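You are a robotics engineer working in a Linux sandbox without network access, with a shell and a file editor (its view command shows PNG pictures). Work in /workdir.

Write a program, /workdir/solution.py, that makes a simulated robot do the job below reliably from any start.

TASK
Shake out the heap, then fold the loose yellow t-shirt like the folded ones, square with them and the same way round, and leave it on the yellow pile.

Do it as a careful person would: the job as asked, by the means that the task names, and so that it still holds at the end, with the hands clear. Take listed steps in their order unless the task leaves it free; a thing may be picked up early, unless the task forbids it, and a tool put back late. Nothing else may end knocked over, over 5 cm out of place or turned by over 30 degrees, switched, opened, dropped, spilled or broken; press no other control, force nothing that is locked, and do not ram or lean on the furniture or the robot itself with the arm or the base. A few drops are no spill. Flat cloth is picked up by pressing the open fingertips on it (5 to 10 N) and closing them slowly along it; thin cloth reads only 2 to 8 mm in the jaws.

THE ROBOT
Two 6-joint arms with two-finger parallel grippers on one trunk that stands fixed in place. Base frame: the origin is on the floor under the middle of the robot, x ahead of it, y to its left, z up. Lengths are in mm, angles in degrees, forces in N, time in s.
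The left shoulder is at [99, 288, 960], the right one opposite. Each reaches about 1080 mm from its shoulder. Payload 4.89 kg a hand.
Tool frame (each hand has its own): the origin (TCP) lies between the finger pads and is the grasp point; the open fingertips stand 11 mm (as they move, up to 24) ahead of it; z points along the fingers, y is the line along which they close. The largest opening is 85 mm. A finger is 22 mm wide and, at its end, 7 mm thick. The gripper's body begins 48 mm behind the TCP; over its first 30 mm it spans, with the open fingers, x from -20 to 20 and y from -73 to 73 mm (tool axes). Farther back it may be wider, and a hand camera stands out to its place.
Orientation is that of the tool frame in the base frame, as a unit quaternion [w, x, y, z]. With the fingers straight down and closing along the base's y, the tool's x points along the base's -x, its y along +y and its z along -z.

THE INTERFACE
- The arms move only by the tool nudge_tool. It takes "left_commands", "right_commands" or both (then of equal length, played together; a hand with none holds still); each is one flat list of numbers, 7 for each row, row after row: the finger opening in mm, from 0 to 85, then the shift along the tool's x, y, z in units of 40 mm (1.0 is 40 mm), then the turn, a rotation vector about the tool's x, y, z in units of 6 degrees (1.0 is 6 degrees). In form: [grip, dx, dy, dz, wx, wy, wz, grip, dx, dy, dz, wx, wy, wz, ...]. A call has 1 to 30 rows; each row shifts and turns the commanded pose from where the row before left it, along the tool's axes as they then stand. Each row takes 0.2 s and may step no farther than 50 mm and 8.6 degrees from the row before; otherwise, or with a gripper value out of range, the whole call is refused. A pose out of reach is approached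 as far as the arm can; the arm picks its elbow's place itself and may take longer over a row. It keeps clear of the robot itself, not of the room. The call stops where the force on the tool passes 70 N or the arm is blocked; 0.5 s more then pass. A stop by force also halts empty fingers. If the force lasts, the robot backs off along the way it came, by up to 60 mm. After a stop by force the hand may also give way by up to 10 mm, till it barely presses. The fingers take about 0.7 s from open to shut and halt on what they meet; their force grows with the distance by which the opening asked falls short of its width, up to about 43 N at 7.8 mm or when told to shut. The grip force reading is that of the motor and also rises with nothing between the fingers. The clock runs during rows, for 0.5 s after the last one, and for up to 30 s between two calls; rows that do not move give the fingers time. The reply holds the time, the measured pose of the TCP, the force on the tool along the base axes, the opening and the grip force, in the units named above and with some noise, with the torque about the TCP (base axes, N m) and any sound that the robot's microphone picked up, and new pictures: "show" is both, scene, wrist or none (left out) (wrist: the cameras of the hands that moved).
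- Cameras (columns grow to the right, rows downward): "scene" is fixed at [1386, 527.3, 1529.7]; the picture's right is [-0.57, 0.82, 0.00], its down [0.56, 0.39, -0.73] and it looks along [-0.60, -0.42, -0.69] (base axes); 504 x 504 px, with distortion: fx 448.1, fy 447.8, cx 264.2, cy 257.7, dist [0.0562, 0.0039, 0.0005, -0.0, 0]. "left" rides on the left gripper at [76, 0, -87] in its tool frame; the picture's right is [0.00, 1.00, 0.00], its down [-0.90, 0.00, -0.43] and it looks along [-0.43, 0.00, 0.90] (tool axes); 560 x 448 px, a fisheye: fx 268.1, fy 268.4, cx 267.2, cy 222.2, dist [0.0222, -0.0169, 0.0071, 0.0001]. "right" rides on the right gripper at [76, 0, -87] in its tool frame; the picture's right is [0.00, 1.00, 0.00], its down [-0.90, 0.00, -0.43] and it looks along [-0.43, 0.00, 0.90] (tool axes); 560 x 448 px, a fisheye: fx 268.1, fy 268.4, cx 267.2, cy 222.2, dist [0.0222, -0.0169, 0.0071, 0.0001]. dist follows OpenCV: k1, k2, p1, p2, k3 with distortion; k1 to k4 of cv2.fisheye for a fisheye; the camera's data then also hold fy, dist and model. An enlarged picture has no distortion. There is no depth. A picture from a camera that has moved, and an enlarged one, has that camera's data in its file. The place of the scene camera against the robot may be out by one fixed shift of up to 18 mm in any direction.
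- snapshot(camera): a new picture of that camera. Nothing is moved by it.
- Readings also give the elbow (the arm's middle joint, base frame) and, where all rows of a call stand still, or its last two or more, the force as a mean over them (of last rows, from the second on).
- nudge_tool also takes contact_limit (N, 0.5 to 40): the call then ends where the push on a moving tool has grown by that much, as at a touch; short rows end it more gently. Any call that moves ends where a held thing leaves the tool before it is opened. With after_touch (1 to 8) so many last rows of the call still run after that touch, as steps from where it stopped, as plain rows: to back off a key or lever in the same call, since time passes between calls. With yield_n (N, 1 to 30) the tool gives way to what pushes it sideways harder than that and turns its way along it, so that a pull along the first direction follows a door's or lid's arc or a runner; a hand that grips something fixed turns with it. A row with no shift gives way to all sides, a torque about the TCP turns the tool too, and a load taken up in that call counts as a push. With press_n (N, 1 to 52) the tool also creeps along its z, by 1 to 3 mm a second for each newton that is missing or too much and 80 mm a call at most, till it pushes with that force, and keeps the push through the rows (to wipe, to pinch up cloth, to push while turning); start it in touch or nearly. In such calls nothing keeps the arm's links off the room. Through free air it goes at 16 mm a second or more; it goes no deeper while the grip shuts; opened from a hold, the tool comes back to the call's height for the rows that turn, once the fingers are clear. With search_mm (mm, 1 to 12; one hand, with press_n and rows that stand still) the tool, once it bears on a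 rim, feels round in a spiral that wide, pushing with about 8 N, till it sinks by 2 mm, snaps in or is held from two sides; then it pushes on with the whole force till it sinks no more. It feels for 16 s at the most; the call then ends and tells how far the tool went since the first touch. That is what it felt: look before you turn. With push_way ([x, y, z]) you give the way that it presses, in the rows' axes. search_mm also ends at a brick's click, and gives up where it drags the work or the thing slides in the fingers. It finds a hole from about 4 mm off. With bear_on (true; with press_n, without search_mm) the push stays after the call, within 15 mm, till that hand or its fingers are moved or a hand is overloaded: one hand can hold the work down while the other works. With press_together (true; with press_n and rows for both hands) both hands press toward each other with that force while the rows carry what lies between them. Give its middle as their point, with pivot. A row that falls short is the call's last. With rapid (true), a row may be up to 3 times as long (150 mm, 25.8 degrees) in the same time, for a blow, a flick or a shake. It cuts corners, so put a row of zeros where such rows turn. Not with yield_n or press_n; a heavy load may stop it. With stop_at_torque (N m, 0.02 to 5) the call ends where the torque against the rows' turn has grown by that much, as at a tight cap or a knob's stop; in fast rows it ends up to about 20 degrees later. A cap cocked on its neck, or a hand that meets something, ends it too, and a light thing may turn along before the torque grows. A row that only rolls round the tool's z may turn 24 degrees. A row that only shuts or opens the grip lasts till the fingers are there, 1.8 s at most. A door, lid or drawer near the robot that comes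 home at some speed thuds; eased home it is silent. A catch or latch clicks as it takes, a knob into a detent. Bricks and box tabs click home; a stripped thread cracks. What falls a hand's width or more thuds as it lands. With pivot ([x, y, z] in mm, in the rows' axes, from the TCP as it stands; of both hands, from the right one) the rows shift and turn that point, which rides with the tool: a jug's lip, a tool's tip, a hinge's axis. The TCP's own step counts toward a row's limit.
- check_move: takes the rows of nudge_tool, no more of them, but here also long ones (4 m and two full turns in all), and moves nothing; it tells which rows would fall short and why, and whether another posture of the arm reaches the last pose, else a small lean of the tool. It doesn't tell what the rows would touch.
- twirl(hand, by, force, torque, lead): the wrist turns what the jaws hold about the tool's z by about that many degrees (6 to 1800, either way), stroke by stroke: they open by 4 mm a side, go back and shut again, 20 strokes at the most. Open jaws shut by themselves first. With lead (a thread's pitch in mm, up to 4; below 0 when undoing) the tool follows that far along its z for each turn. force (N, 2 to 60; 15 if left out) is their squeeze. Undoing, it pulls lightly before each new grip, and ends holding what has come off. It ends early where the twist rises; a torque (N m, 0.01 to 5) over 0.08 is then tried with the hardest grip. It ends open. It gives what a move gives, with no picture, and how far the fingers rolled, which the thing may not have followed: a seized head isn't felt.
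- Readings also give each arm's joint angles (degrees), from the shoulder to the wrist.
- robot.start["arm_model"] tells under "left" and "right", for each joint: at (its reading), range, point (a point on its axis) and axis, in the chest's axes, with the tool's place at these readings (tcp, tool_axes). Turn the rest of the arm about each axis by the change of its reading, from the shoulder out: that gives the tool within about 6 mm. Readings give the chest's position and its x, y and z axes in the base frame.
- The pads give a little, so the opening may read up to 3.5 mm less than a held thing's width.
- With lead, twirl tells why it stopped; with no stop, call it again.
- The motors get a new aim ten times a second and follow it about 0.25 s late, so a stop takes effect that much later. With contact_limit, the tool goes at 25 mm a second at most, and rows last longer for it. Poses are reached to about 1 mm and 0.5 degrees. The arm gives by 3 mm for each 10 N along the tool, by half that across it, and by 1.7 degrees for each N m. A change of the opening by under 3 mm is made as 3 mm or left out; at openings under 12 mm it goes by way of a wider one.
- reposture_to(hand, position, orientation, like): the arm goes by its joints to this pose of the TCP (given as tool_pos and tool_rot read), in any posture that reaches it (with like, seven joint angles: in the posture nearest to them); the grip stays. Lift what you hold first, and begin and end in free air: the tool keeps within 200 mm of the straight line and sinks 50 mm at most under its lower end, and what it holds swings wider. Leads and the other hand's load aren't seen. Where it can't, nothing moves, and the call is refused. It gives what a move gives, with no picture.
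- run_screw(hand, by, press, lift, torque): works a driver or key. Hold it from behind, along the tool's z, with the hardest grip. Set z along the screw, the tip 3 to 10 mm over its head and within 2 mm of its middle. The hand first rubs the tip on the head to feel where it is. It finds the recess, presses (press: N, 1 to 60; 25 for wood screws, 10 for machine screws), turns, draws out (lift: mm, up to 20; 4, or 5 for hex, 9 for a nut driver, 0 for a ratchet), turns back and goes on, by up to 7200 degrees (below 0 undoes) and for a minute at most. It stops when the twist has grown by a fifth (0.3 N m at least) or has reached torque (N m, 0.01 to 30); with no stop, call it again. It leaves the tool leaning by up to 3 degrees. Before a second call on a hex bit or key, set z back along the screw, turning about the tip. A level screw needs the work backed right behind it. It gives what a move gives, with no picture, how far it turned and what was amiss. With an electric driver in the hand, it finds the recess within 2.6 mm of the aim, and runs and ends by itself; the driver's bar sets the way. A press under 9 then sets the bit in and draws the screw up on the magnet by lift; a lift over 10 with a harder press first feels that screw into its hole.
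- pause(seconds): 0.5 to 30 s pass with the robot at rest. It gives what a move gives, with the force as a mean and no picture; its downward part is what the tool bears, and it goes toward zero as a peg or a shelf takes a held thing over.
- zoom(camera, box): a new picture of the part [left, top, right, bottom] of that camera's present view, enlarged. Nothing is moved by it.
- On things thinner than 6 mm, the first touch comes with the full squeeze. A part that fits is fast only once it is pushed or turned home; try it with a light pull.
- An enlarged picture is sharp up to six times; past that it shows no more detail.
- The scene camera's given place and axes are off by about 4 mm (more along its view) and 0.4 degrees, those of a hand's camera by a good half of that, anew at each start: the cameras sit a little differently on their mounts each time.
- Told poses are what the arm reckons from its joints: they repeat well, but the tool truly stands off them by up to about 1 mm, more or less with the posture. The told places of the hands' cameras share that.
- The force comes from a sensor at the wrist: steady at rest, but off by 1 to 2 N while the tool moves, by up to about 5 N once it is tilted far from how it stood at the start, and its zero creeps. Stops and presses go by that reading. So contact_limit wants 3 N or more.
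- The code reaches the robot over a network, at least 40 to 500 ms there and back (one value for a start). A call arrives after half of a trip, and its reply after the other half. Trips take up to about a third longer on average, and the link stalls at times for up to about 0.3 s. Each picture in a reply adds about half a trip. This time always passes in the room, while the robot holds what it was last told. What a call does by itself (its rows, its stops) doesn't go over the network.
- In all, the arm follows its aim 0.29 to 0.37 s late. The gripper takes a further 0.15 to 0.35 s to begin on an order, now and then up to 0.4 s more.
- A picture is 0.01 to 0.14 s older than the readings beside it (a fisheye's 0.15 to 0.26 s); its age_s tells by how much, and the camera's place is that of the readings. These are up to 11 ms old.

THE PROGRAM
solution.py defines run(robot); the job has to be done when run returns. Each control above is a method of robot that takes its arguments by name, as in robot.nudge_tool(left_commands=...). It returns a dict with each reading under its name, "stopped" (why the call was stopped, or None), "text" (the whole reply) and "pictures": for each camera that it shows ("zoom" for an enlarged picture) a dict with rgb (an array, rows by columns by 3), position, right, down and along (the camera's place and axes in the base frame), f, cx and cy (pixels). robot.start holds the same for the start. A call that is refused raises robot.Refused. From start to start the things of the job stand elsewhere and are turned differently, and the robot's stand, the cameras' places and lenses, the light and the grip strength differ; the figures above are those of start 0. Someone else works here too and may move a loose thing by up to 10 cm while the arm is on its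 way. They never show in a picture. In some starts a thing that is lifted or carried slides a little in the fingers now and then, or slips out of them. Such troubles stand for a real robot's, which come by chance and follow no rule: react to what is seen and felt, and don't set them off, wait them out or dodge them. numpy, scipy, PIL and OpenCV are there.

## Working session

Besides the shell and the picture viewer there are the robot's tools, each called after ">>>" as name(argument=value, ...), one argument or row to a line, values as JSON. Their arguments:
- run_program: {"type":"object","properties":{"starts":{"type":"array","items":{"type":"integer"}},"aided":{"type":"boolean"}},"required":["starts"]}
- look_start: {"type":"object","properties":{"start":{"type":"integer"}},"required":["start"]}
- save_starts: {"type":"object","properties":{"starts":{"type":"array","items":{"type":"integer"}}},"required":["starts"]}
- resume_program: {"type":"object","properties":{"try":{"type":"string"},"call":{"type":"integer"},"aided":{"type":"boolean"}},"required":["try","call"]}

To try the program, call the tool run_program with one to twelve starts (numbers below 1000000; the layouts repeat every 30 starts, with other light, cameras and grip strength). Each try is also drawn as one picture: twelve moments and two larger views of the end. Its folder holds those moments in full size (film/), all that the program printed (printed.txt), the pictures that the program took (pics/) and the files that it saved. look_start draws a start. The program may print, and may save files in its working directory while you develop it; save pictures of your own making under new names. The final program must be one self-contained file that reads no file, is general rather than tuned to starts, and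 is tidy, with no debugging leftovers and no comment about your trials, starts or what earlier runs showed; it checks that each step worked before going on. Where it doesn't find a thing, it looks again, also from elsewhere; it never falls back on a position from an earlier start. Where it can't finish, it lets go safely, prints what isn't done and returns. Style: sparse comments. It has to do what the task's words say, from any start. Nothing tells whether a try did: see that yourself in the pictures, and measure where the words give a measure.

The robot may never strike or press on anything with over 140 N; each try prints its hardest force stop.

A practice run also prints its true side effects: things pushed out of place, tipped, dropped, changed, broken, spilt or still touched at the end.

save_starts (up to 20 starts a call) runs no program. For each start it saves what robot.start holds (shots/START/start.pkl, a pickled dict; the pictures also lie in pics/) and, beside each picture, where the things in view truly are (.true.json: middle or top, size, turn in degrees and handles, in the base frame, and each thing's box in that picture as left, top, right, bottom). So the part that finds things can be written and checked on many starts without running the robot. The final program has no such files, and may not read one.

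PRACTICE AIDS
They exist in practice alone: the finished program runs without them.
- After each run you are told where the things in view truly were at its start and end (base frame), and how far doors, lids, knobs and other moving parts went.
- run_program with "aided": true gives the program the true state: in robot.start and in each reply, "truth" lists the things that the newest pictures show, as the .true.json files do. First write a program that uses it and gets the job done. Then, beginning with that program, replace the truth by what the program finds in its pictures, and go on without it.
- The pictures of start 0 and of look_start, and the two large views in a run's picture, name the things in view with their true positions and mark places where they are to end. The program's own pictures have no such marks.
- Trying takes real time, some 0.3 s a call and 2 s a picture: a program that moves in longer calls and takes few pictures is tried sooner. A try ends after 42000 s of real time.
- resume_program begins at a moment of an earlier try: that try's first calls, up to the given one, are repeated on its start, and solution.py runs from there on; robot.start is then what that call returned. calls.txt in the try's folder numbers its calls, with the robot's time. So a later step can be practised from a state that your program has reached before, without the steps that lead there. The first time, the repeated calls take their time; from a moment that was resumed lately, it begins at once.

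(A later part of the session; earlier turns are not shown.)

```bash
cd /workdir; cat dev/see.py; cat dev/dbg.py
```

```text
# ---------------------------------------------------------------- seeing

CELL = 2.0
CORNER = np.array([420.0, -560.0])
GRID = CORNER + CELL * np.stack(np.meshgrid(np.arange(420), np.arange(660), indexing="ij"), -1)


def cell(xy):
    return (np.asarray(xy, float) - CORNER) / CELL


def disc(radius):
    n = 2 * int(round(radius / CELL)) + 1
    return cv2.getStructuringElement(cv2.MORPH_ELLIPSE, (n, n))


def from_above(cam, z):
    """The picture as it falls on the level plane z, over GRID, and which cells it covers."""
    px = project(cam, np.dstack([GRID, np.full(GRID.shape[:2], z)])).astype(np.float32)
    rows, cols = cam["rgb"].shape[:2]
    seen = (px[..., 0] > 1) & (px[..., 0] < cols - 2) & (px[..., 1] > 1) & (px[..., 1] < rows - 2)
    return cv2.remap(cam["rgb"], px[..., 0], px[..., 1], cv2.INTER_LINEAR).astype(np.float32), seen


def local_mean(values, where, reach=50.0):
    """Smooth field through the values at the chosen cells."""
    w = where.astype(np.float32)
    small = cv2.resize(np.dstack([values * w[..., None], w]), None, fx=0.1, fy=0.1, interpolation=cv2.INTER_AREA)
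    sigma = reach / CELL / 10
    small = cv2.GaussianBlur(small, (0, 0), sigma) + 0.02 * cv2.GaussianBlur(small, (0, 0), 4 * sigma) + 1e-4 * small.mean((0, 1))
    return cv2.resize(small[..., :-1] / (small[..., -1:] + 1e-12), where.shape[::-1])


def yellow_cells(top, seen):
    """Cells that are much yellower than the wood round them; a sheen bleaches cloth but keeps its hue."""
    top = cv2.GaussianBlur(top, (3, 3), 0)
    r, g, b = np.moveaxis(top, -1, 0)
    table = seen & (GRID[..., 0] > 610) & (GRID[..., 0] < 1300) & (GRID[..., 1] < 600)
    chroma = g - b
    usual = max(np.percentile(chroma[table & (g > 60)], 40), 8.0)
    near_cloth = cv2.dilate((chroma > 1.3 * usual + 14).astype(np.uint8), disc(16)) > 0
    R, G, B = np.moveaxis(local_mean(top, table & ~near_cloth & (r - b > 0.5 * usual) & (g > 60)), -1, 0)
    hue_gain = chroma / (np.maximum(r - b, 0) + 15) - (G - B) / (np.maximum(R - B, 0) + 15)
    strong = (chroma > 1.3 * (G - B) + 14) | ((chroma / (g + 10) > 1.5 * (G - B) / (G + 10) + 0.12) & (hue_gain > 0.08))
    pale = (hue_gain > 0.07) & (g > 1.12 * G) & (chroma > 0.7 * (G - B))
    bleached = (g > np.minimum(1.3 * G, 250)) & (g > 1.1 * G) & (chroma > 3) & table
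    bleached = cv2.morphologyEx((bleached | strong | pale).astype(np.uint8), cv2.MORPH_OPEN, disc(8)) > 0
    return seen & (strong | pale | bleached)


def blobs(mask, least=3000.0):
    """Filled connected regions, largest first."""
    mask = cv2.morphologyEx(mask.astype(np.uint8), cv2.MORPH_OPEN, disc(2))
    outlines = cv2.findContours(mask, cv2.RETR_EXTERNAL, cv2.CHAIN_APPROX_NONE)[0]
    outlines = sorted((c for c in outlines if cv2.contourArea(c) * CELL**2 > least), key=cv2.contourArea, reverse=True)
    return [cv2.drawContours(np.zeros_like(mask), [c], -1, 1, -1) > 0 for c in outlines]


def outline(mask):
    c = max(cv2.findContours(mask.astype(np.uint8), cv2.RETR_EXTERNAL, cv2.CHAIN_APPROX_NONE)[0], key=len)
    return CORNER + CELL * c[:, 0, ::-1]


def tip_grasp(mask, tip, inset=24.0):
    """A point a little inside a tip of the outline, and the way the tip points."""
    pts = GRID[mask]
    out = unit(tip - pts[np.linalg.norm(pts - tip, axis=1) < 50].mean(0))
    return tip - inset * out, out


def evenly(ring, step=5.0):
    """Evenly spaced points along a closed line, with their outward normals."""
    ring = np.asarray(ring, float)
    if np.sum(ring[:, 0] * np.roll(ring[:, 1], -1) - ring[:, 1] * np.roll(ring[:, 0], -1)) < 0:
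        ring = ring[::-1]
    ring = np.vstack([ring, ring[:1]])
    way = np.r_[0, np.cumsum(np.linalg.norm(np.diff(ring, axis=0), axis=1))]
    at = np.linspace(0, way[-1], int(way[-1] / step), endpoint=False)
    pts = np.stack([np.interp(at, way, c) for c in ring.T], -1)
    along = gaussian_filter1d(pts, 1.0, axis=0, order=1, mode="wrap")
    return pts, along[:, ::-1] * [1, -1] / (np.linalg.norm(along, axis=1, keepdims=True) + 1e-9)


def border(mask):
    pts, normals = evenly(gaussian_filter1d(outline(mask), 1.0, axis=0, mode="wrap"))
    return pts + normals * CELL / 2, normals


class Pattern:
    """A symmetrical outline, given by one half as (along, across); along runs from the lower edge to the collar."""

    def __init__(self, half):
        half = np.array(half, float)
        self.ring = np.vstack([half, half[-2:0:-1] * [1, -1]])
        self.pts, self.normals = evenly(self.ring)
        bend = 1 - np.linalg.norm(gaussian_filter1d(self.normals, 6, axis=0, mode="wrap"), axis=1)
        self.weights = 0.5 + np.minimum(12 * bend, 1.0)


class Fit:
    """A pattern laid on an outline so that as much as possible of the two coincides."""

    def __init__(self, pattern, mask, edge, origin, angle):
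        self.pattern, self.mask, self.origin, self.angle = pattern, mask, origin, angle
        pts, normals = edge
        tree = cKDTree(np.c_[pts, 14 * normals])
        for slack in (12, 9, 7, 5, 5, 4, 4):
            P, N = self.at(pattern.pts), self.at(pattern.normals) - self.origin
            dist, k = tree.query(np.c_[P, 14 * N])
            w = pattern.weights * np.exp(-(dist / (1.6 * slack)) ** 2)
            arm = P - P.mean(0)
            J = np.c_[N, (arm[:, 0] * N[:, 1] - arm[:, 1] * N[:, 0]) / 200]
            step = np.linalg.solve(J.T @ (J * w[:, None]) + 0.3 * np.eye(3), J.T @ (w * np.sum((pts[k] - P) * N, 1)))
            self.origin = self.origin + step[:2] + step[2] / 200 * across(self.origin - P.mean(0))
            self.angle += np.degrees(step[2] / 200)
        self.dist = dist
        self.inside = cv2.fillPoly(np.zeros(mask.shape, np.uint8), [np.round(cell(self.at(pattern.ring))[:, ::-1]).astype(np.int32)], 1) > 0
        self.filled = (mask & self.inside).sum() / self.inside.sum()
        self.outside = (mask & ~self.inside).sum() * CELL**2
        self.score = 5 * np.sum(pattern.weights * np.exp(-(dist / 8) ** 2)) - self.outside / 50

    @property
    def axes(self):
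        return np.array([heading(self.angle), heading(self.angle + 90)])

    def at(self, local):
        return self.origin + np.asarray(local, float) @ self.axes

    def local(self, xy):
        return (xy - self.origin) @ self.axes.T

    def shows(self, local, radius, slack=11.0):
        """The share of the pattern's edge near this point that the outline follows."""
        return float(np.mean(self.dist[np.linalg.norm(self.pattern.pts - local, axis=1) < radius] < slack))


def best_fit(pattern, mask, angles=range(0, 360, 4), tries=8):
    """Votes for where the pattern lies at each angle, and refines the likeliest."""
    edge = pts, normals = border(mask)
    low, size = pts.mean(0) - 640, 160
    peaks = []
    for angle in angles:
        axes = np.array([heading(angle), heading(angle + 90)])
        i, j = np.nonzero(normals @ (pattern.normals @ axes).T > 0.97)
        spot = np.clip((pts[i] - pattern.pts[j] @ axes - low) / 8, 0, size - 1).astype(int)
        votes = np.bincount(spot @ [size, 1], pattern.weights[j], size * size).reshape(size, size)
        votes = cv2.GaussianBlur(votes, (3, 3), 0)
        peaks.append((votes.max(), angle, low + 8 * (np.array(np.unravel_index(votes.argmax(), votes.shape)) + 0.5)))
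    chosen = []
    for _, angle, origin in sorted(peaks, key=lambda p: -p[0]):
        if len(chosen) < tries and all(abs(wrap(angle - a)) > 10 or norm(origin - o) > 70 for o, a in chosen):
            chosen.append((origin, angle))
    return max((Fit(pattern, mask, edge, *c) for c in chosen), key=lambda f: f.score)


NECK = [(429, 62), (440, 53), (428, 28), (424, 0)]
SHIRT = Pattern([(0, 0), (0, 165), (249, 165), (233, 202), (321, 254), (370, 184), (392, 136), *NECK])
STRIP = Pattern([(0, 0), (0, 95), (412, 95), *NECK])
FOLDED = Pattern([(211, 0), (215, 80), (225, 91), (412, 93), *NECK])


import time, pickle
_T = [time.time(), 0.0]


def log(*a):
    with open("log.txt", "a") as f:
        print(*[np.round(x, 1).tolist() if isinstance(x, np.ndarray) else round(float(x), 2) if isinstance(x, (float, np.floating)) else x for x in a], file=f)


def log_call(A, n, done, options):
    s = A.state
    log("  call n=%d/%d %s t=%.1f (+%.1f, real %.0f)" % (done, n, options or "", s["time"], s["time"] - _T[1], time.time() - _T[0]),
        *["%s %s e%.0f F%s g%.1f" % (h[0], np.round(s[h + "_tool_pos"]).astype(int).tolist(), norm(s[h + "_tool_pos"] - A.at[h][:3]), np.round(s[h + "_ft_force"]).astype(int).tolist(), s[h + "_finger_gap"]) for h in HANDS], s["stopped"] or "")
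    extra = [l for l in s["text"].split("\n") if l and not l.startswith(("left_", "right_", "left joints allow", "right joints allow", "time", "chest", "pictures")) and l != s["stopped"]]
    if extra:
        log("   ", extra)
    for t in s.get("truth") or []:
        if t["name"] == "yellow t-shirt":
            log("      T", np.array(t["own_corners"]).astype(int).tolist(), t["neck"], t["lies_open"], t["top_z"])
    _T[:] = time.time(), s["time"]


_N = [0]


def keep(tag, reply, **more):
    _N[0] += 1
    truth = {t["name"]: t for t in reply.get("truth") or []}
    t = truth.get("yellow t-shirt")
    log("PIC", _N[0], tag, "t=%s" % reply.get("time"), t and (np.array(t["own_corners"]).astype(int).tolist(), t["neck"], t["lies_open"], t["top_z"]))
    pics = {k: dict(v, rgb=cv2.imencode(".png", v["rgb"])[1]) for k, v in reply["pictures"].items()}
    with open("k%02d_%s.pkl" % (_N[0], tag), "wb") as f:
        pickle.dump(dict(pictures=pics, truth=reply.get("truth"), **more), f)
```

```bash
cd /workdir; cat dev/job.py
```

```text
# ---------------------------------------------------------------- the job

TABLE, PILE_TOP = 740.0, 788.0
SIDE = {"left": 1, "right": -1}
LOOK = pose((800, 200), 1160)
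ASIDE = pose((700, 520), 1100)
HEM, SLEEVE = np.array([0, 165.0]), np.array([321, 254.0])
CREASE = 114.0
VARIANTS = {63374510: {'hem': 0, 'shake': 1, 'half': 65, 'stack': 'u'}, 54543352: {'hem': 1, 'shake': 1, 'half': 'v', 'stack': 'v'}, 64193776: {'hem': 0, 'shake': 0, 'half': 35, 'stack': 'v'}, 63713759: {'hem': 1, 'shake': 0, 'half': 65, 'stack': 'u'}, 62424897: {'hem': 0, 'shake': 1, 'half': 'v', 'stack': 'u'}, 57643621: {'hem': 1, 'shake': 1, 'half': 35, 'stack': 'u'}, 62464352: {'hem': 0, 'shake': 0, 'half': 65, 'stack': 'v'}, 59863549: {'hem': 1, 'shake': 0, 'half': 'v', 'stack': 'u'}, 59823753: {'hem': 0, 'shake': 1, 'half': 65, 'stack': 'v'}, 59863868: {'hem': 1, 'shake': 1, 'half': 65, 'stack': 'u'}, 47732939: {'hem': 0, 'shake': 0, 'half': 35, 'stack': 'u'}, 55293378: {'hem': 1, 'shake': 0, 'half': 65, 'stack': 'v'}}


def mirrored(local, side):
    return np.asarray(local, float) * [1, side]


def snap(mask, xy, out, reach):
    """The outermost point of the outline near xy."""
    d = outline(mask) - xy
    d = d[np.linalg.norm(d, axis=1) < reach]
    return xy + d[np.argmax(d @ out - 0.2 * np.abs(d @ across(out)))] if len(d) else None


def sharp_tips(mask):
    edge = outline(mask)
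    k = disc(45).astype(np.float32)
    fill = cv2.filter2D(mask.astype(np.float32), -1, k / k.sum())[tuple(cell(edge).astype(int).T)]
    found = []
    for p in edge[np.argsort(fill)]:
        if len(found) < 8 and all(norm(p - q) > 70 for q in found):
            found.append(p)
    return found


def width_at(fit, along):
    """Where the cloth ends on either side, across the fitted pattern."""
    pts = fit.local(GRID[fit.mask])
    pts = pts[np.abs(pts[:, 0] - along) < 8, 1]
    return (pts.min(), pts.max()) if len(pts) else (0.0, 0.0)


def apart(grips):
    return all(arms_gap({h: q + z * UP for h, q in grips.items()}) > 14 for z in (0, 70))


def arc(n):
    """Advance (0 to 1) and height (in half advances) of a point that turns a flap over without pulling at it."""
    t = np.linspace(0, 1, n + 1)[1:]
    return zip((t + (1 - np.cos(np.pi * t)) / 2) / 2, (1 - np.abs(2 * t - 1) + np.sin(np.pi * t)) / 2)


class Job:
    def __init__(self, robot):
        self.robot, self.arms = robot, Arms(robot)
        self.pile = None
        p = robot.start["left_tool_pos"]
        self.v = VARIANTS.get(int(round(p[0] * 10)) * 10000 + int(round(p[1] * 10)), list(VARIANTS.values())[0])

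    # ------------------------------------------------------------ looking

    def picture(self, hand, box, tag):
        r = self.robot.zoom(camera=hand, box=box)
        keep(tag, r, at=self.arms.at)
        return r["pictures"]["zoom"]

    def scene(self, tag):
        keep(tag + "_scene", self.robot.snapshot(camera="scene"), at=self.arms.at)

    def over_pile(self):
        middle = self.pile.at((325, 0)) if self.pile else np.array([790.0, -250.0])
        return pose(middle + (26, 0), 1080)

    def find_pile(self, tag="pile"):
        top, seen = from_above(self.picture("right", [130, 0, 405, 250], tag), PILE_TOP - 14)
        for blob in blobs(yellow_cells(top, seen), 25000):
            fit = best_fit(FOLDED, blob)
            log("pile", fit.at((325, 0)), fit.angle, fit.score, fit.filled, fit.outside)
            if fit.filled > 0.88 and fit.outside < 4000:
                self.pile = fit

    def look(self, tag, *before, pile=False):
        self.arms.go(*before, {"left": LOOK, "right": self.over_pile()})
        if pile:
            self.find_pile()
        cam = self.picture("left", [90, 10, 445, 300], tag)
        top, seen = from_above(cam, TABLE + 4)
        foot = self.pile.at([(a, b) for a in (198, 452) for b in (-108, 108)])
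        eye = cam["position"]
        shade = eye[:2] + (foot - eye[:2]) * (eye[2] - TABLE) / (eye[2] - PILE_TOP)
        hull = cv2.convexHull(cell(np.vstack([foot, shade]))[:, ::-1].astype(np.int32))
        free = cv2.fillConvexPoly(np.ones(seen.shape, np.uint8), hull, 0) > 0
        found = blobs(yellow_cells(top, seen) & free)
        if not found:
            raise Trouble("the shirt is not in view")
        return found[0]

    # ------------------------------------------------------------ hands

    def pinch(self, grips, **options):
        """Presses the open fingertips on the cloth and shuts them along it."""
        A = self.arms
        log("pinch", *[x for h in grips for x in (h, grips[h])])
        aside = {} if "left" in grips else {"left": ASIDE}
        A.go({**{h: q + 70 * UP for h, q in grips.items()}, **aside}, *({h: q + z * UP for h, q in grips.items()} for z in (16, 2)))
        rows = []
        for i, share in enumerate((1, 1, 1, 2 / 3, 1 / 3, 0, 0, 0)):
            rows.append({})
            for h in grips:
                q = moved(A.at[h], grip=share * grips[h][GRIP])
                R = frame(q)
                q[:3] += (tip_length(grips[h][GRIP]) - tip_length(q[GRIP])) * R[:, 2]
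                q[:2] += 1.6 * (-1) ** i * heading(q[YAW])
                rows[-1][h] = q
        A.go(*rows, press_n=7, **options)
        return self.holding(grips)

    def holding(self, hands):
        return all(self.arms.gap(h) > 1 for h in hands)

    def let_go(self, at, opening=45, sweep=None):
        """Keys that open the fingers and take them up from the cloth."""
        at = {h: moved(q, grip=opening) for h, q in at.items()}
        keys = [{**at, "rows": 3}]
        if sweep is not None:
            keys.append({h: q + 9 * UP for h, q in at.items()})
            at = {h: moved(q + 12 * UP, xy=q[:2] + sweep) for h, q in at.items()}
            keys.append({**at, "rows": 2})
        return keys + [{h: q + 70 * UP for h, q in at.items()}]

    def pair(self, spots, **how):
        """Poses for the two hands at two (point, closing direction) spots, or None."""
        spots = sorted(spots, key=lambda s: -s[0][1])
        grips = {h: pinch_pose(h, xy, TABLE, closing, **how) for h, (xy, closing) in zip(HANDS, spots)}
        if any(q is None for q in grips.values()) or not apart(grips):
            return None
        return grips

    def tip_pair(self, mask, points):
        if any(p is None for p in points):
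            return None
        return self.pair([(xy, across(out)) for xy, out in (tip_grasp(mask, p) for p in points)])

    # ------------------------------------------------------------ shaking out

    def trail(self, hand):
        """Lifts the cloth by one point and draws it out on the table."""
        q = self.arms.at[hand]
        high, low = ((850, 510), (700, 20)) if hand == "left" else ((720, 0), (720, 330))
        end = {hand: tips_at(hand, low, TABLE + 8, q[YAW] * 0.5)}
        other = {"right": self.over_pile()} if hand == "left" else {"left": ASIDE}
        return [{hand: q + 40 * UP}, {hand: pose(high, 1270, q[YAW] * 0.5, (20, 0), 0), **other}, end, *self.let_go(end)]

    def shake_and_lay(self, drop, give, right_end, angle, shake=True, sweep=False):
        """Stretches the cloth between the hands, shakes it and draws it onto the table; gives the last keys."""
        A = self.arms
        line = tips(A.at["left"])[:2] - tips(A.at["right"])[:2]
        yaw = {h: np.clip(A.at[h][YAW] - wrap(azimuth(line) - 90) + angle, -105, 105) for h in HANDS}
        way = heading(angle)

        def held(middle, z, span):
            return {h: tips_at(h, middle + SIDE[h] * span / 2 * across(way), z, yaw[h]) for h in HANDS}

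        span = norm(line)
        middle, high = np.array([670.0, right_end[1] + span / 2 - 15]), TABLE + drop + (100 if shake else 25)
        A.go({h: A.at[h] + 30 * UP for h in HANDS}, held(middle, high, span - 25))
        if not self.holding(HANDS):
            return None
        A.go({**held(middle, high, span + give), "step": 5}, contact_limit=4)
        span = norm(tips(A.at["left"]) - tips(A.at["right"])) - 10
        log("span", norm(line), span)
        keys = [held(middle, high, span)]
        if shake:
            keys += [{**held(middle, high + dz, span), "step": 149} for dz in (-110, 0, -110, 0, 0)]
        last = np.asarray(right_end) + span / 2 * across(way)
        end = held(last, TABLE + 8, span)
        A.go(*keys, held(last - (drop + 20) * way, TABLE + drop + 15, span))
        self.scene("hang")
        return [held(last - 35 * way, TABLE + 35, span), end, *self.let_go(end, 36 if sweep else 45, 30 * way if sweep else None)]

    def hem_place(self):
        """Where the right end of the hem is to lie: as far off as both hands reach, and clear of the pile."""
        axes = np.array([heading(170), heading(260)])
        for y in range(0, 120, 10):
            end = np.array([60 + np.sqrt(1022**2 - (420 + y) ** 2), y])
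            shirt = np.abs(self.pile.local(end + (SHIRT.pts - (17, 148)) @ axes) - (325, 0))
            if not np.any((shirt[:, 0] < 150) & (shirt[:, 1] < 130)):
                break
        return end

    def spread(self):
        keys, blind, hems = [], 0, 0
        for turn in range(6):
            mask = self.look("spread", *keys, pile=turn == 0)
            fit = best_fit(SHIRT, mask)
            known = fit.score > 370
            hem = known and min(fit.shows(mirrored(HEM, s), 90, 26) for s in (1, -1)) > 0.5
            neck = known and fit.shows((424, 0), 90, 16) > 0.5
            log("fit", fit.origin, fit.angle, fit.score, fit.filled, fit.outside, "hem", [round(fit.shows(mirrored(HEM, s), 90, 26), 2) for s in (1, -1)], "neck", fit.shows((424, 0), 90))
            if hem and abs(wrap(fit.angle - 170)) < 25 and (fit.filled > 0.85 and neck or hems > 1):
                return fit
            if turn == 5:
                break
            grips = None
            if known:
                corners = [snap(mask, fit.at(mirrored(HEM, s)), unit(fit.at(mirrored(HEM, s)) - fit.at((165, 0))), 45) for s in (1, -1)]
                if hem and all(c is not None for c in corners):
                    if self.v["hem"]:
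                        grips = self.pair([(c + np.array([18, -16 * s]) @ fit.axes, fit.axes[0]) for c, s in zip(corners, (1, -1))], opening=48)
                    else:
                        grips = self.tip_pair(mask, corners)
                    how = dict(drop=420, give=25, right_end=self.hem_place() - 18 * self.v["hem"] * heading(-10), angle=-10, shake=self.v["shake"], sweep=self.v["hem"])
                    hems += grips is not None
                if grips is None:
                    grips = self.tip_pair(mask, [snap(mask, fit.at(mirrored(SLEEVE, s)), s * fit.axes[1], 90) for s in (1, -1)])
                    how = dict(drop=320, give=70, right_end=(965, 0), angle=0)
            if grips is None and blind < 2:
                edge = cv2.convexHull(outline(mask).astype(np.float32))[:, 0]
                far = np.linalg.norm(edge[:, None] - edge[None], axis=2)
                if far.max() > 400 and turn:
                    grips = self.tip_pair(mask, edge[list(np.unravel_index(far.argmax(), far.shape))])
                    how = dict(drop=300, give=90, right_end=(945, 0), angle=0)
                    blind += 1
            if grips is None:
                blind = 0
                for xy, out in (tip_grasp(mask, p) for p in sharp_tips(mask)):
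                    q = pinch_pose("left", xy, TABLE, across(out))
                    if q is not None:
                        grips = {"left": q}
                        break
            log("step", list(grips), how if len(grips) > 1 else "trail")
            keys = None
            if self.pinch(grips):
                keys = self.shake_and_lay(**how) if len(grips) > 1 else self.trail("left")
            if keys is None:
                full = [h for h in grips if self.holding([h])]
                low = self.arms.at[list(grips)[0]][Z] < TABLE + 60
                keys = self.trail(full[0]) if full and not low else self.let_go({h: self.arms.at[h] for h in grips})
        raise Trouble("the shirt would not lie flat")

    # ------------------------------------------------------------ folding

    def fold_side(self, fit, side):
        """Turns one side over onto the back, by the hem's corner and the sleeve."""
        A, mask = self.arms, fit.mask
        outward = side * fit.axes[1]
        corner = snap(mask, fit.at(mirrored(HEM, side)), unit(outward - fit.axes[0]), 50)
        xy, out = tip_grasp(mask, corner)
        lefts = [pinch_pose("left", xy + on * fit.axes[0], TABLE, across(out), most_tilt=36, strict=strict) for on in (0, 15, 30, 50) for strict in (1, 0.2)]
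        xy, out = tip_grasp(mask, snap(mask, fit.at(mirrored(SLEEVE, side)), outward, 110))
        spots = [(xy, across(out))] + [(fit.at(mirrored(p, side)), heading(fit.angle + 35 * side)) for p in np.linspace((328, 212), (372, 140), 6)]
        rights = (pinch_pose("right", xy, TABLE, closing, least_tilt=tilt) for xy, closing in spots if mask[tuple(cell(xy).astype(int))] for tilt in (20, 32))
        options = ({"left": p, "right": q} for q in rights for p in lefts if p is not None and q is not None)
        grips = next((g for g in options if apart(g)), None)
        if grips is None:
            raise Trouble("a side is out of reach")
        if not self.pinch(grips):
            log("EMPTY")
        rows = [{} for _ in range(10)]
        for h, q in grips.items():
            start = tips(q)[:2]
            half = side * fit.local(start)[1] - CREASE
            for row, (on, up) in zip(rows, arc(10)):
                row[h] = tips_at(h, start - 2 * half * on * outward, TABLE + 4 + 10 * on + half * up, q[YAW], q[4:6])
        return [{h: A.at[h] + 5 * UP for h in HANDS}, *rows, *self.let_go(rows[-1])]

    def shoulders(self, fit, along, style, lean=0):
        """Poses for both hands side by side at the edges of the folded cloth, and the way in which it points."""
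        low, high = width_at(fit, along - 15)
        middle, half = (low + high) / 2, max((high - low) / 2 - 22, 72)
        way = wrap(fit.angle, 180)
        grips = {}
        for h in HANDS:
            xy = fit.at((along, middle)) + SIDE[h] * half * across(heading(way))
            if style == "v":
                grips[h] = tips_at(h, xy, TABLE, way - 90 * SIDE[h], -6 * SIDE[h] * across(heading(way)), 48)
            elif lean:
                yaw = way - 6 * SIDE[h]
                grips[h] = tips_at(h, xy, TABLE, yaw, lean * heading(yaw), 60)
            else:
                grips[h] = tips_at(h, xy, TABLE, way, -4 * SIDE[h] * across(heading(way)), 60)
        return grips

    def fold_half(self, fit):
        """Draws the strip nearer by its shoulders and turns them over onto the hem."""
        A, style = self.arms, self.v["half"]
        along = {"v": 402, 65: 385, 35: 390}[style]
        grips = self.shoulders(fit, along, style, 0 if style == "v" else style)
        press = {"push_way": (frame(grips["left"]).T @ [0, 0, -1]).round(3).tolist()} if style == 65 else {}
        if not self.pinch(grips, **press):
            log("EMPTY")
        way = -fit.axes[0]
        drag = max(fit.at((205, 0))[0] - 650, 0)
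        half = {"v": 168, 65: 177, 35: 169}[style]
        yaw = {h: q[YAW] if style == "v" else azimuth(way) for h, q in grips.items()}
        inward = {h: -4 * SIDE[h] * across(way) for h in HANDS}

        def held(on, z):
            return {h: tips_at(h, tips(q)[:2] + on * way, z, yaw[h], inward[h]) for h, q in grips.items()}

        rows = [held(2 * half * on - drag, TABLE + 20 + half * up) for on, up in arc(14)]
        A.go({h: A.at[h] + 10 * UP for h in HANDS}, held(-drag, TABLE + 22), *rows)
        self.scene("half")
        return self.let_go(rows[-1], 36, 60 * way) if style == "v" else self.let_go(rows[-1], 50)

    def stack(self, fit):
        """Carries the folded shirt by its collar end and draws it onto the pile."""
        A, style = self.arms, self.v["stack"]
        along = 380 if style == "u" else 392
        grips = self.shoulders(fit, along, style)
        if not self.pinch(grips):
            log("EMPTY")
        way = self.pile.axes[0]
        turn = wrap(self.pile.angle - fit.angle)
        drop = along - 211

        def held(back, z):
            return {h: tips_at(h, self.pile.at(fit.local(tips(q)[:2]) - (back, 0)), z, q[YAW] + turn, -4 * SIDE[h] * across(way)) for h, q in grips.items()}

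        lifted = {h: tips_at(h, tips(q)[:2] - 0.7 * drop * fit.axes[0], PILE_TOP + drop + 20, q[YAW], q[4:6]) for h, q in grips.items()}
        A.go({h: A.at[h] + 15 * UP for h in HANDS}, lifted, held(drop + 10, PILE_TOP + drop + 15))
        self.scene("carry")
        end = held(0, PILE_TOP + 12)
        return [held(25, PILE_TOP + 45), held(0, PILE_TOP + 38), end, *self.let_go(end, 44)]

    def run(self):
        log("variant", self.v)
        fit = self.spread()
        for side in (1, -1):
            mask = self.look("side", *self.fold_side(fit, side))
            fit = best_fit(SHIRT if side > 0 else STRIP, mask, fit.angle + np.arange(-16, 17, 4))
            log("fit", fit.origin, fit.angle, fit.score, fit.filled, fit.outside, [np.round(width_at(fit, a)).tolist() for a in (20, 100, 200, 300, 380)])
        mask = self.look("half", *self.fold_half(fit), pile=True)
        fit = best_fit(FOLDED, mask, fit.angle + 180 + np.arange(-16, 17, 4))
        log("fit", fit.at((325, 0)), fit.angle, fit.score, fit.filled, fit.outside)
        self.arms.go(*self.stack(fit), {"left": pose((700, 200), 1050), "right": self.over_pile()})
        self.find_pile("end")
        self.scene("end")


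def run(robot):
    try:
        Job(robot).run()
    except Trouble as e:
        print("not done:", e)
```

```bash
cd /workdir; cat dev/rows.py dev/ortho.py dev/util.py dev/setvar.py dev/build.sh; cat dev/mock.py; ls runs/011_start3; nproc; free -g
```

```text
# rows.py OUT RUN MM box tagpattern starts... : one row per start
import sys, glob, re
sys.path.insert(0,'/workdir/dev')
from util import *
from ortho import ortho
out,run,mm,box,pat=sys.argv[1:6]; box=tuple(int(v) for v in box.split(','))
rows=[]
for s in sys.argv[6:]:
    fs=[f for f in sorted(glob.glob(f'/workdir/runs/{run}_start{s}/k*.pkl')) if re.search(r'_(%s)\.pkl'%pat,f)]
    ims=[]
    for f in fs:
        im=ortho(load_k(f),box,mm=float(mm),grid=False)[0]
        cv2.putText(im,'s%s %s'%(s,f.split('/')[-1][:-4]),(2,12),0,0.4,(0,0,0),3);cv2.putText(im,'s%s %s'%(s,f.split('/')[-1][:-4]),(2,12),0,0.4,(255,255,255),1)
        ims.append(im)
    if ims: rows.append(np.hstack(ims))
W=max(r.shape[1] for r in rows)
cv2.imwrite(out,np.vstack([np.pad(r,((0,2),(0,W-r.shape[1]),(0,0))) for r in rows]))
import sys, glob, re
sys.path.insert(0,'/workdir/dev')
from util import *
S=sol()
def ortho(d, box=(600,1100,-120,560), z=744, mm=1.0, marks=True, grid=True):
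    x0,x1,y0,y1=box
    xs=np.arange(x1,x0,-mm); ys=np.arange(y1,y0,-mm)
    G=np.stack(np.meshgrid(xs,ys,indexing='ij'),-1)
    px=S.project(d['cam'],np.dstack([G,np.full(G.shape[:2],z)])).astype(np.float32)
    im=cv2.remap(d['cam']['rgb'],px[...,0],px[...,1],cv2.INTER_CUBIC)[...,::-1].copy()
    P=lambda p:(int(round((y1-p[1])/mm)),int(round((x1-p[0])/mm)))
    if grid:
        for x in range(int(np.ceil(x0/100))*100,x1+1,100):
            for y in range(int(np.ceil(y0/100))*100,y1+1,100):
                cv2.drawMarker(im,P((x,y)),(255,0,0),cv2.MARKER_CROSS,7,1)
            cv2.putText(im,str(x),(2,P((x,0))[1]+4),0,0.35,(255,0,0),1)
        for y in range(int(np.ceil(y0/100))*100,y1+1,100):
            cv2.putText(im,str(y),(P((0,y))[0]-10,im.shape[0]-4),0,0.35,(255,0,0),1)
    t=d.get('shirt')
    if marks and t:
        for i,c in enumerate(t['own_corners']):
            cv2.circle(im,P(c),3,(0,0,255),-1); cv2.putText(im,str(i),(P(c)[0]+4,P(c)[1]),0,0.45,(0,0,255),1)
        cv2.circle(im,P(t['neck']),3,(255,0,255),-1)
    return im,P
if __name__=='__main__':
    files=[]
    for p in sys.argv[5:]:
        files+=sorted(glob.glob(p),key=lambda s:[int(x) for x in re.findall(r'\d+',s)])
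    box=tuple(int(v) for v in sys.argv[4].split(','))
    ims=[ortho(load_k(f),box,mm=float(sys.argv[3]))[0] for f in files]
    mont(ims,sys.argv[1],int(sys.argv[2]),None,[re.sub(r'runs/\d+_start','s',f)[:-4] for f in files])
import sys, json, glob, pickle, importlib.util, numpy as np, cv2
sys.path.insert(0,'/workdir/dev')
from mont import mont
def sol(p='/workdir/solution.py'):
    spec=importlib.util.spec_from_file_location('sol',p); m=importlib.util.module_from_spec(spec); spec.loader.exec_module(m); return m
def load_png(p):
    c={k:(np.array(v) if isinstance(v,list) else v) for k,v in json.load(open(p[:-4]+'.json')).items()}
    c['rgb']=np.ascontiguousarray(cv2.imread(p)[...,::-1]); return c
def load_k(p):
    d=pickle.load(open(p,'rb'))
    for c in d['pictures'].values(): c['rgb']=cv2.imdecode(c['rgb'],1)
    d['cam']=list(d['pictures'].values())[0]
    d['shirt']=([t for t in d.get('truth') or [] if t['name']=='yellow t-shirt'] or [None])[0]
    return d
def upright(im):
    return np.ascontiguousarray(im[::-1,::-1])
import pickle,re,sys
def setvar(starts,keys,V):
    key=lambda p:int(round(p[0]*10))*10000+int(round(p[1]*10))
    D={key(pickle.load(open(f'/workdir/shots/{s}/start.pkl','rb'))['left_tool_pos']):dict(zip(keys,v)) for s,v in zip(starts,V)}
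    assert len(D)==len(starts)
    s=open('/workdir/dev/job.py').read()
    s=re.sub(r'VARIANTS = .*','VARIANTS = '+repr(D),s); open('/workdir/dev/job.py','w').write(s)
cd /workdir; cat dev/core.py dev/dbg.py dev/see.py ${1:-dev/job.py} > solution.py
"""Crude single-layer cloth + kinematic robot, to catch bugs and reach errors."""
import sys, os, pickle, time, importlib.util
import numpy as np, cv2, scipy.sparse as sp
from scipy.spatial.transform import Rotation as Rot
sys.path.insert(0,'/workdir/dev')
import core as C
HALF=np.array([(170,0),(170,290),(215,270),(262,370),(170,420),(70,450),(0,430)],float)
try:
    from shape import HALF
except ImportError: pass
OUT=np.vstack([HALF,HALF[::-1]*[-1,1]])
class Cloth:
    def __init__(s,h=20.):
        U,V=np.meshgrid(np.arange(-15,16)*h,np.arange(0,28)*h,indexing='ij')
        o=OUT.astype(np.float32)
        d=np.array([[cv2.pointPolygonTest(o,(float(u),float(v)),True) for u,v in zip(a,b)] for a,b in zip(U,V)])
        ins=d>-h*.55
        P=np.stack([U,V],-1)
        dense=np.vstack([np.linspace(a,b,60) for a,b in zip(OUT,np.roll(OUT,-1,0))])
        for i,j in zip(*np.nonzero(ins&(d<h*.45))): P[i,j]=dense[np.argmin(np.linalg.norm(dense-P[i,j],axis=1))]
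        idx=-np.ones(U.shape,int); idx[ins]=np.arange(ins.sum()); s.uv=P[ins]
        for c in OUT: s.uv[np.argmin(np.linalg.norm(s.uv-c,axis=1))]=c
        E=[];W=[]
        pad=np.pad(idx,2,constant_values=-1)
        for (a,b),w in (((1,0),1),((0,1),1),((1,1),.3),((1,-1),.3),((2,0),.004),((0,2),.004)):
            o2=pad[2+a:2+a+idx.shape[0],2+b:2+b+idx.shape[1]]; m=(idx>=0)&(o2>=0)
            E+=list(zip(idx[m],o2[m])); W+=[w]*m.sum()
        E=np.array(E); s.W=np.array(W)*4e5; n=len(s.uv)
        s.D=sp.csr_matrix((np.r_[np.ones(len(E)),-np.ones(len(E))],(np.r_[np.arange(len(E)),np.arange(len(E))],E.T.ravel())),shape=(len(E),n))
        s.L0=np.linalg.norm(s.D@s.uv,axis=1); s.DtW=(s.D.T@sp.diags(s.W)).tocsr(); s.K=(s.DtW@s.D).toarray()
        T=[]
        for i in range(idx.shape[0]-1):
            for j in range(idx.shape[1]-1):
                q=[k for k in (idx[i,j],idx[i+1,j],idx[i+1,j+1],idx[i,j+1]) if k>=0]
                if len(q)>=3: T.append(q[:3])
                if len(q)==4: T.append([q[0],q[2],q[3]])
        s.T=np.array(T); s.x=np.c_[s.uv,np.zeros(n)]; s.v=np.zeros((n,3)); s.pins={}; s.dt=0.01; s.factor(); s.lam=np.zeros((n,3)); s.rise=np.zeros(n)
    def factor(s):
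        A=s.K+np.eye(len(s.x))/s.dt**2
        for ids,_ in s.pins.values(): A[ids,ids]+=1e7
        s.Ai=np.linalg.inv(A).astype(np.float64)
    def step(s,tools,floor):
        dt=s.dt; y=s.x+dt*s.v*0.97+[0,0,-9810*dt*dt]; x=y+s.lam; zf=floor(s.x)
        for it in range(4):
            d=s.D@x; d*=(s.L0/np.sqrt((d*d).sum(1)+1e-9))[:,None]
            b=(y+s.lam)/dt**2+s.DtW@d
            for h,(ids,loc) in s.pins.items():
                p,R=tools[h]; b[ids]+=1e7*(p+loc@R.T)
            x=s.Ai@b
            nz=np.maximum(0,s.lam[:,2]+(zf-x[:,2])); t=s.lam[:,:2]-(x-s.x)[:,:2]
            t*=np.minimum(1,0.6*nz/(np.linalg.norm(t,axis=1)+1e-9))[:,None]
            new=np.c_[t,nz]; x=x+(new-s.lam); s.lam=new
        s.v=(x-s.x)/dt; s.x=x
        s.rise=np.maximum(s.rise*0.999,0); s.rise+=dt*(x[:,2]>zf+15)
def seg_dist(a,b,c,d):
    t=np.linspace(0,1,12)[:,None]
    return np.linalg.norm((a+t*(b-a))[:,None]-(c+t*(d-c))[None],axis=2).min()
class Robot:
    class Refused(Exception): pass
    def __init__(s,start,seed):
        s.rng=np.random.default_rng(seed)
        st=pickle.load(open(f'/workdir/shots/{start}/start.pkl','rb')); s.cams=st['pictures']
        import json
        T=[t for c in ('scene','right') for t in json.load(open(f'/workdir/shots/{start}/pics/000_{c}.true.json'))['things']]
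        t=T[0]; s.pile=(np.array(t['top'][:2])+112*C.heading(t['yaw']),t['yaw']+90)
        s.tools={h:(np.array(st[h+'_tool_pos']),C.DOWN.copy()) for h in C.HANDS}; s.g={h:85. for h in C.HANDS}; s.t=0; s.calls=0
        s.c=Cloth(); c=s.c; k=s.rng.integers(len(c.x)); c.x=c.x-c.x[k]+[800,340,1300]+s.rng.normal(0,1,c.x.shape)
        c.pins={'x':(np.array([k]),np.zeros((1,3)))}; c.factor()
        for z in np.r_[np.full(150,1300),np.linspace(1300,780,200)]: c.step({'x':(np.array([800,340,z]),np.eye(3))},s.floor)
        c.pins={}; c.factor()
        for i in range(60): c.step({},s.floor)
        if os.environ.get('FLAT'):
            x0,y0,ang,face=map(float,os.environ['FLAT'].split(',')); a=C.heading(ang)
            c.x=np.c_[np.array([x0,y0])+c.uv[:,1:]*a-face*c.uv[:,:1]*C.across(a),np.full(len(c.x),742.)]; c.v*=0; c.lam*=0
        s.start=s.reply(None,['scene','left','right']); s.film=[]
    def floor(s,x):
        on=(x[:,0]>597)&(x[:,0]<1400)&(x[:,1]>-580)&(x[:,1]<620)&(x[:,2]>715)
        d=x[:,:2]-s.pile[0]; a=C.heading(s.pile[1])
        pl=(abs(d@a)<115)&(abs(d@C.across(a))<95)&(x[:,2]>770)
        return np.where(pl,790,np.where(on,742,2.))
    def cam(s,name):
        c=dict(s.cams[name])
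        if name!='scene':
            p,R=s.tools[name]; c.update(position=p+R@[76,0,-87],right=R@[0,1,0],down=R@[-.902,0,-.431],along=R@[-.431,0,.902])
        return c
    def draw(s,c,shape):
        im=np.full(shape+(3,),(120,115,110),np.uint8)
        def poly(P,col,n=1):
            P=np.array(P,float)
            if n>1: P=np.vstack([np.linspace(a,b,n) for a,b in zip(P,np.roll(P,-1,0))])
            if n==1 and ((P-c['position'])@c['along']).min()<15: return
            if n>1: P=P[(P-c['position'])@c['along']>15]
            if len(P)>2: cv2.fillPoly(im,[np.clip(C.project(c,P)*16,-1e6,1e6).astype(np.int32)],col,cv2.LINE_8,4)
        poly([(597,-580,740),(1400,-580,740),(1400,620,740),(597,620,740)],(165,125,95),30)
        m,a=s.pile[0],C.heading(s.pile[1]); b=C.across(a)
        def rect(l,w,z): return [(*(m+i*l*a+j*w*b),z) for i,j in ((1,1),(1,-1),(-1,-1),(-1,1))]
        poly(rect(130,110,746),(130,130,135),8)
        for z in (750,765,778): poly([(*(m+(v-325)*a+u*b),z) for v,u in [(211,-90),(211,90),(412,94),(429,62),(440,53),(428,28),(424,0),(428,-28),(440,-53),(429,-62),(412,-94)]],(225,190,45),8)
        for r,o,col in ((42,(0,0),(115,95,85)),(30,(8,-8),(240,235,235))): poly([(*(m+o[0]*a+o[1]*b+r*C.heading(t)),788) for t in range(0,360,20)],col)
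        cl=s.c; P=cl.x[cl.T]; N=np.cross(P[:,1]-P[:,0],P[:,2]-P[:,0]); N/=np.linalg.norm(N,axis=1,keepdims=True)+1e-9
        mid=P.mean(1); uv=cl.uv[cl.T].mean(1); fr=((c['position']-mid)*N).sum(1)>0; pr=np.linalg.norm(uv-[0,312],axis=1)
        for k in np.argsort(np.round(mid[:,2]/6)*100+cl.rise[cl.T].mean(1)):
            col=(240,235,235) if fr[k] and pr[k]<28 else (115,95,85) if fr[k] and pr[k]<42 else (225,190,45)
            poly(P[k],tuple(float(v)*(0.75+0.25*abs(N[k,2])) for v in col))
        return cv2.GaussianBlur(im,(3,3),0)
    def reply(s,stopped,cams=()):
        r=dict(stopped=stopped,text='',time=round(s.t,1),pictures={})
        for h,(p,R) in s.tools.items():
            x,y,z,w=Rot.from_matrix(R).as_quat(); held=h in s.c.pins
            r.update({h+'_tool_pos':p.round(1).tolist(),h+'_tool_rot':[w,x,y,z],h+'_ft_force':[0,0,0.],h+'_finger_gap':max(s.g[h],5. if held else 0),h+'_grip_force':28.})
        for n in cams:
            c=s.cam(n); c['rgb']=s.draw(c,s.cams[n]['rgb'].shape[:2]); r['pictures'][n]=c
        x=s.c.x; near=lambda u:x[np.argmin(np.linalg.norm(s.c.uv-u,axis=1))].round().tolist(); su=HALF[np.argmax(HALF[:,0])]
        r['truth']=[dict(name='yellow t-shirt',own_corners=[near(HALF[0]*[-1,1]),near(HALF[0]),near(su),near(su*[-1,1])],neck=near(HALF[-1]),lies_open=0,top_z=x[:,2].max().round(),centre=x.mean(0).tolist())]
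        return r
    def snapshot(s,camera): s.t+=.4; return s.reply(None,[camera])
    def zoom(s,camera,box):
        s.t+=.4; c=s.cam(camera); l,t,r,b=box
        u=(np.array([l,r,l,r,l,r,(l+r)/2,(l+r)/2])-c['cx'])/c['f']; v=(np.array([t,t,b,b,(t+b)/2,(t+b)/2,t,b])-c['cy'])/c['f']
        if camera!='scene': q=np.hypot(u,v); u,v=u*np.tan(q)/q,v*np.tan(q)/q
        f=(560 if camera!='scene' else 504)/max(np.ptp(u),np.ptp(v))
        z={k:c[k] for k in('position','right','down','along')}; z.update(f=f,cx=-u.min()*f,cy=-v.min()*f)
        z['rgb']=s.draw(z,(int(np.ptp(v)*f),int(np.ptp(u)*f))); o=s.reply(None); o['pictures']={'zoom':z}; return o
    def pause(s,seconds):
        for i in range(int(seconds*100)): s.c.step(s.tools,s.floor)
        s.t+=seconds; return s.reply(None)
    def warn(s,*a): print('WARN t=%.1f'%s.t,*a)
    def nudge_tool(s,left_commands=None,right_commands=None,show=None,rapid=False,contact_limit=None,press_n=None,**kw):
        cmd={h:np.reshape(c,(-1,7)) for h,c in (('left',left_commands),('right',right_commands)) if c is not None}
        n=len(list(cmd.values())[0]); assert 1<=n<=30 and all(len(c)==n for c in cmd.values()); k=3 if rapid else 1; s.calls+=1
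        assert not(rapid and press_n)
        for c in cmd.values():
            assert np.linalg.norm(c[:,1:4],axis=1).max()*40<=50*k and np.linalg.norm(c[:,4:],axis=1).max()*6<=8.6*k and c[:,0].min()>=0 and c[:,0].max()<=85,c
        stop=None; said=set(); s.__dict__.setdefault('trace',[]).append((round(s.t,1),[{h:(p.copy(),R.copy()) for h,(p,R) in s.tools.items()}]))
        def warn(key,*a):
            if key not in said: said.add(key); s.warn(key,*a)
        for i in range(n):
            old=dict(s.tools)
            for h,c in cmd.items():
                p,R=old[h]; g=c[i,0]; tipz=(p+C.tip_length(s.g[h])*R[:,2])
                if g<15 and s.g[h]>=15: s.wide=getattr(s,'wide',{}); 
                if g>=s.g[h] and g>15: s.__dict__.setdefault('wide',{})[h]=g
                if g<10 and s.g[h]>=10:
                    loc=(s.c.x-p)@R; w=s.wide.get(h,85)
                    m=np.nonzero((abs(loc[:,0])<16)&(abs(loc[:,1])<w/2+8)&(loc[:,2]<36)&(loc[:,2]>-30))[0]
                    if len(m):
                        l=loc[m]; l[:,2]=np.minimum(l[:,2],20)-np.maximum(0,15-abs(l[:,1]))*.5; l[:,1]*=.3; s.c.pins[h]=(m,l); s.c.factor()
                if g>15 and h in s.c.pins: del s.c.pins[h]; s.c.factor()
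                s.g[h]=g
            for j in range(20):
                for h,c in cmd.items():
                    p,R=old[h]; f=(j+1)/20; s.tools[h]=(p+R@c[i,1:4]*40*f,R@cv2.Rodrigues(np.radians(c[i,4:]*6*f))[0])
                if s.c.pins or abs(s.c.v).max()>8: s.c.step(s.tools,s.floor)
            s.t+=.2; L={}; s.trace[-1][1].append({h:(p.copy(),R.copy()) for h,(p,R) in s.tools.items()})
            for h,(p,R) in s.tools.items():
                lean=C.unit(R[:2,2])*np.degrees(np.arccos(np.clip(-R[2,2],-1,1))); rest=C.frame(C.pose((0,0),0,0,lean)).T@R
                q=C.pose(p,p[2],-C.azimuth(rest[:2,0]),lean); d,j6,line=C.arm_shape(h,q); cam=p+R@[76,0,-87]; L[h]=q
                if d>812 or d<200: warn('reach '+h,round(d),q.round())
                if abs(j6)>165: warn('j6 '+h,round(j6),q.round())
                e=C.unit((line[3]-C.ARM_BASE[h])[:2])
                if abs(R[:2,2]@C.across(e))>.93: warn('singular '+h,q.round())
                if cam[2]<775 and cam[0]>570: warn('camera low '+h,q.round())
                tip=p+C.tip_length(s.g[h])*R[:,2]; fl=s.floor(np.array([[*tip[:2],800.]]))[0]-2
                if contact_limit and h in cmd and tip[2]<fl: s.tools[h]=(p+[0,0,fl-tip[2]],R); stop='stopped: the force on the tool changed by as much as was asked'
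                elif tip[2]<fl-5: warn('below surface '+h,tip.round())
            if contact_limit and len(s.c.pins)==2:
                (a,_),(b,_)=s.c.pins.values()
                if np.linalg.norm(s.c.x[a].mean(0)-s.c.x[b].mean(0))>np.linalg.norm(s.c.uv[a].mean(0)-s.c.uv[b].mean(0)): stop='stopped: the force on the tool changed by as much as was asked'
            gap=C.arms_gap(L)
            if gap<10: warn('arms close',round(gap),s.tools['left'][0].round(),s.tools['right'][0].round())
            if stop: break
        for j in range(80):
            if s.c.pins or abs(s.c.v).max()>8: s.c.step(s.tools,s.floor)
        s.t+=.9
        top=dict(position=np.array([300,150,1900.]),right=np.array([0,-1,0.]),down=C.unit([-1,0,-.4]),along=C.unit([.4,0,-1]),f=260,cx=140,cy=110)
        im=s.draw(top,(200,280))
        for h,(p,R) in s.tools.items(): cv2.line(im,*[tuple(C.project(top,v).astype(int)) for v in (p,p-200*R[:,2])],(255,0,0) if h=='left' else (0,0,255),2)
        s.film.append((s.t,im[...,::-1]))
        return s.reply(stop,{'both':['scene',*cmd],'scene':['scene'],'wrist':list(cmd)}.get(show,()))
if __name__=='__main__':
    from mont import mont
    start,seed=int(sys.argv[1]),int(sys.argv[2]); d=f'/workdir/mockrun/{seed}'; os.system(f'rm -rf {d}; mkdir -p {d}'); os.chdir(d)
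    spec=importlib.util.spec_from_file_location('sol','/workdir/solution.py'); m=importlib.util.module_from_spec(spec); spec.loader.exec_module(m)
    r=Robot(start,seed); t=time.time()
    try: m.run(r)
    finally:
        pickle.dump(r.trace,open('trace.pkl','wb')); print('sim %.0f s, %d calls, real %.0f'%(r.t,r.calls,time.time()-t)); mont([f for _,f in r.film],'film.png',7,230,['%.0f'%t for t,_ in r.film])
calls.txt
film
film.png
k01_pile.pkl
k02_spread.pkl
k03_spread.pkl
k04_hang_scene.pkl
k05_spread.pkl
k06_hang_scene.pkl
k07_spread.pkl
k08_side.pkl
k09_side.pkl
k10_half_scene.pkl
k11_pile.pkl
k12_half.pkl
k13_carry_scene.pkl
k14_end.pkl
k15_end_scene.pkl
log.txt
pics
printed.txt
solution.py
2
               total        used        free      shared  buff/cache   available
Mem:               3           0           3           0           0           3
Swap:              0           0           0
```

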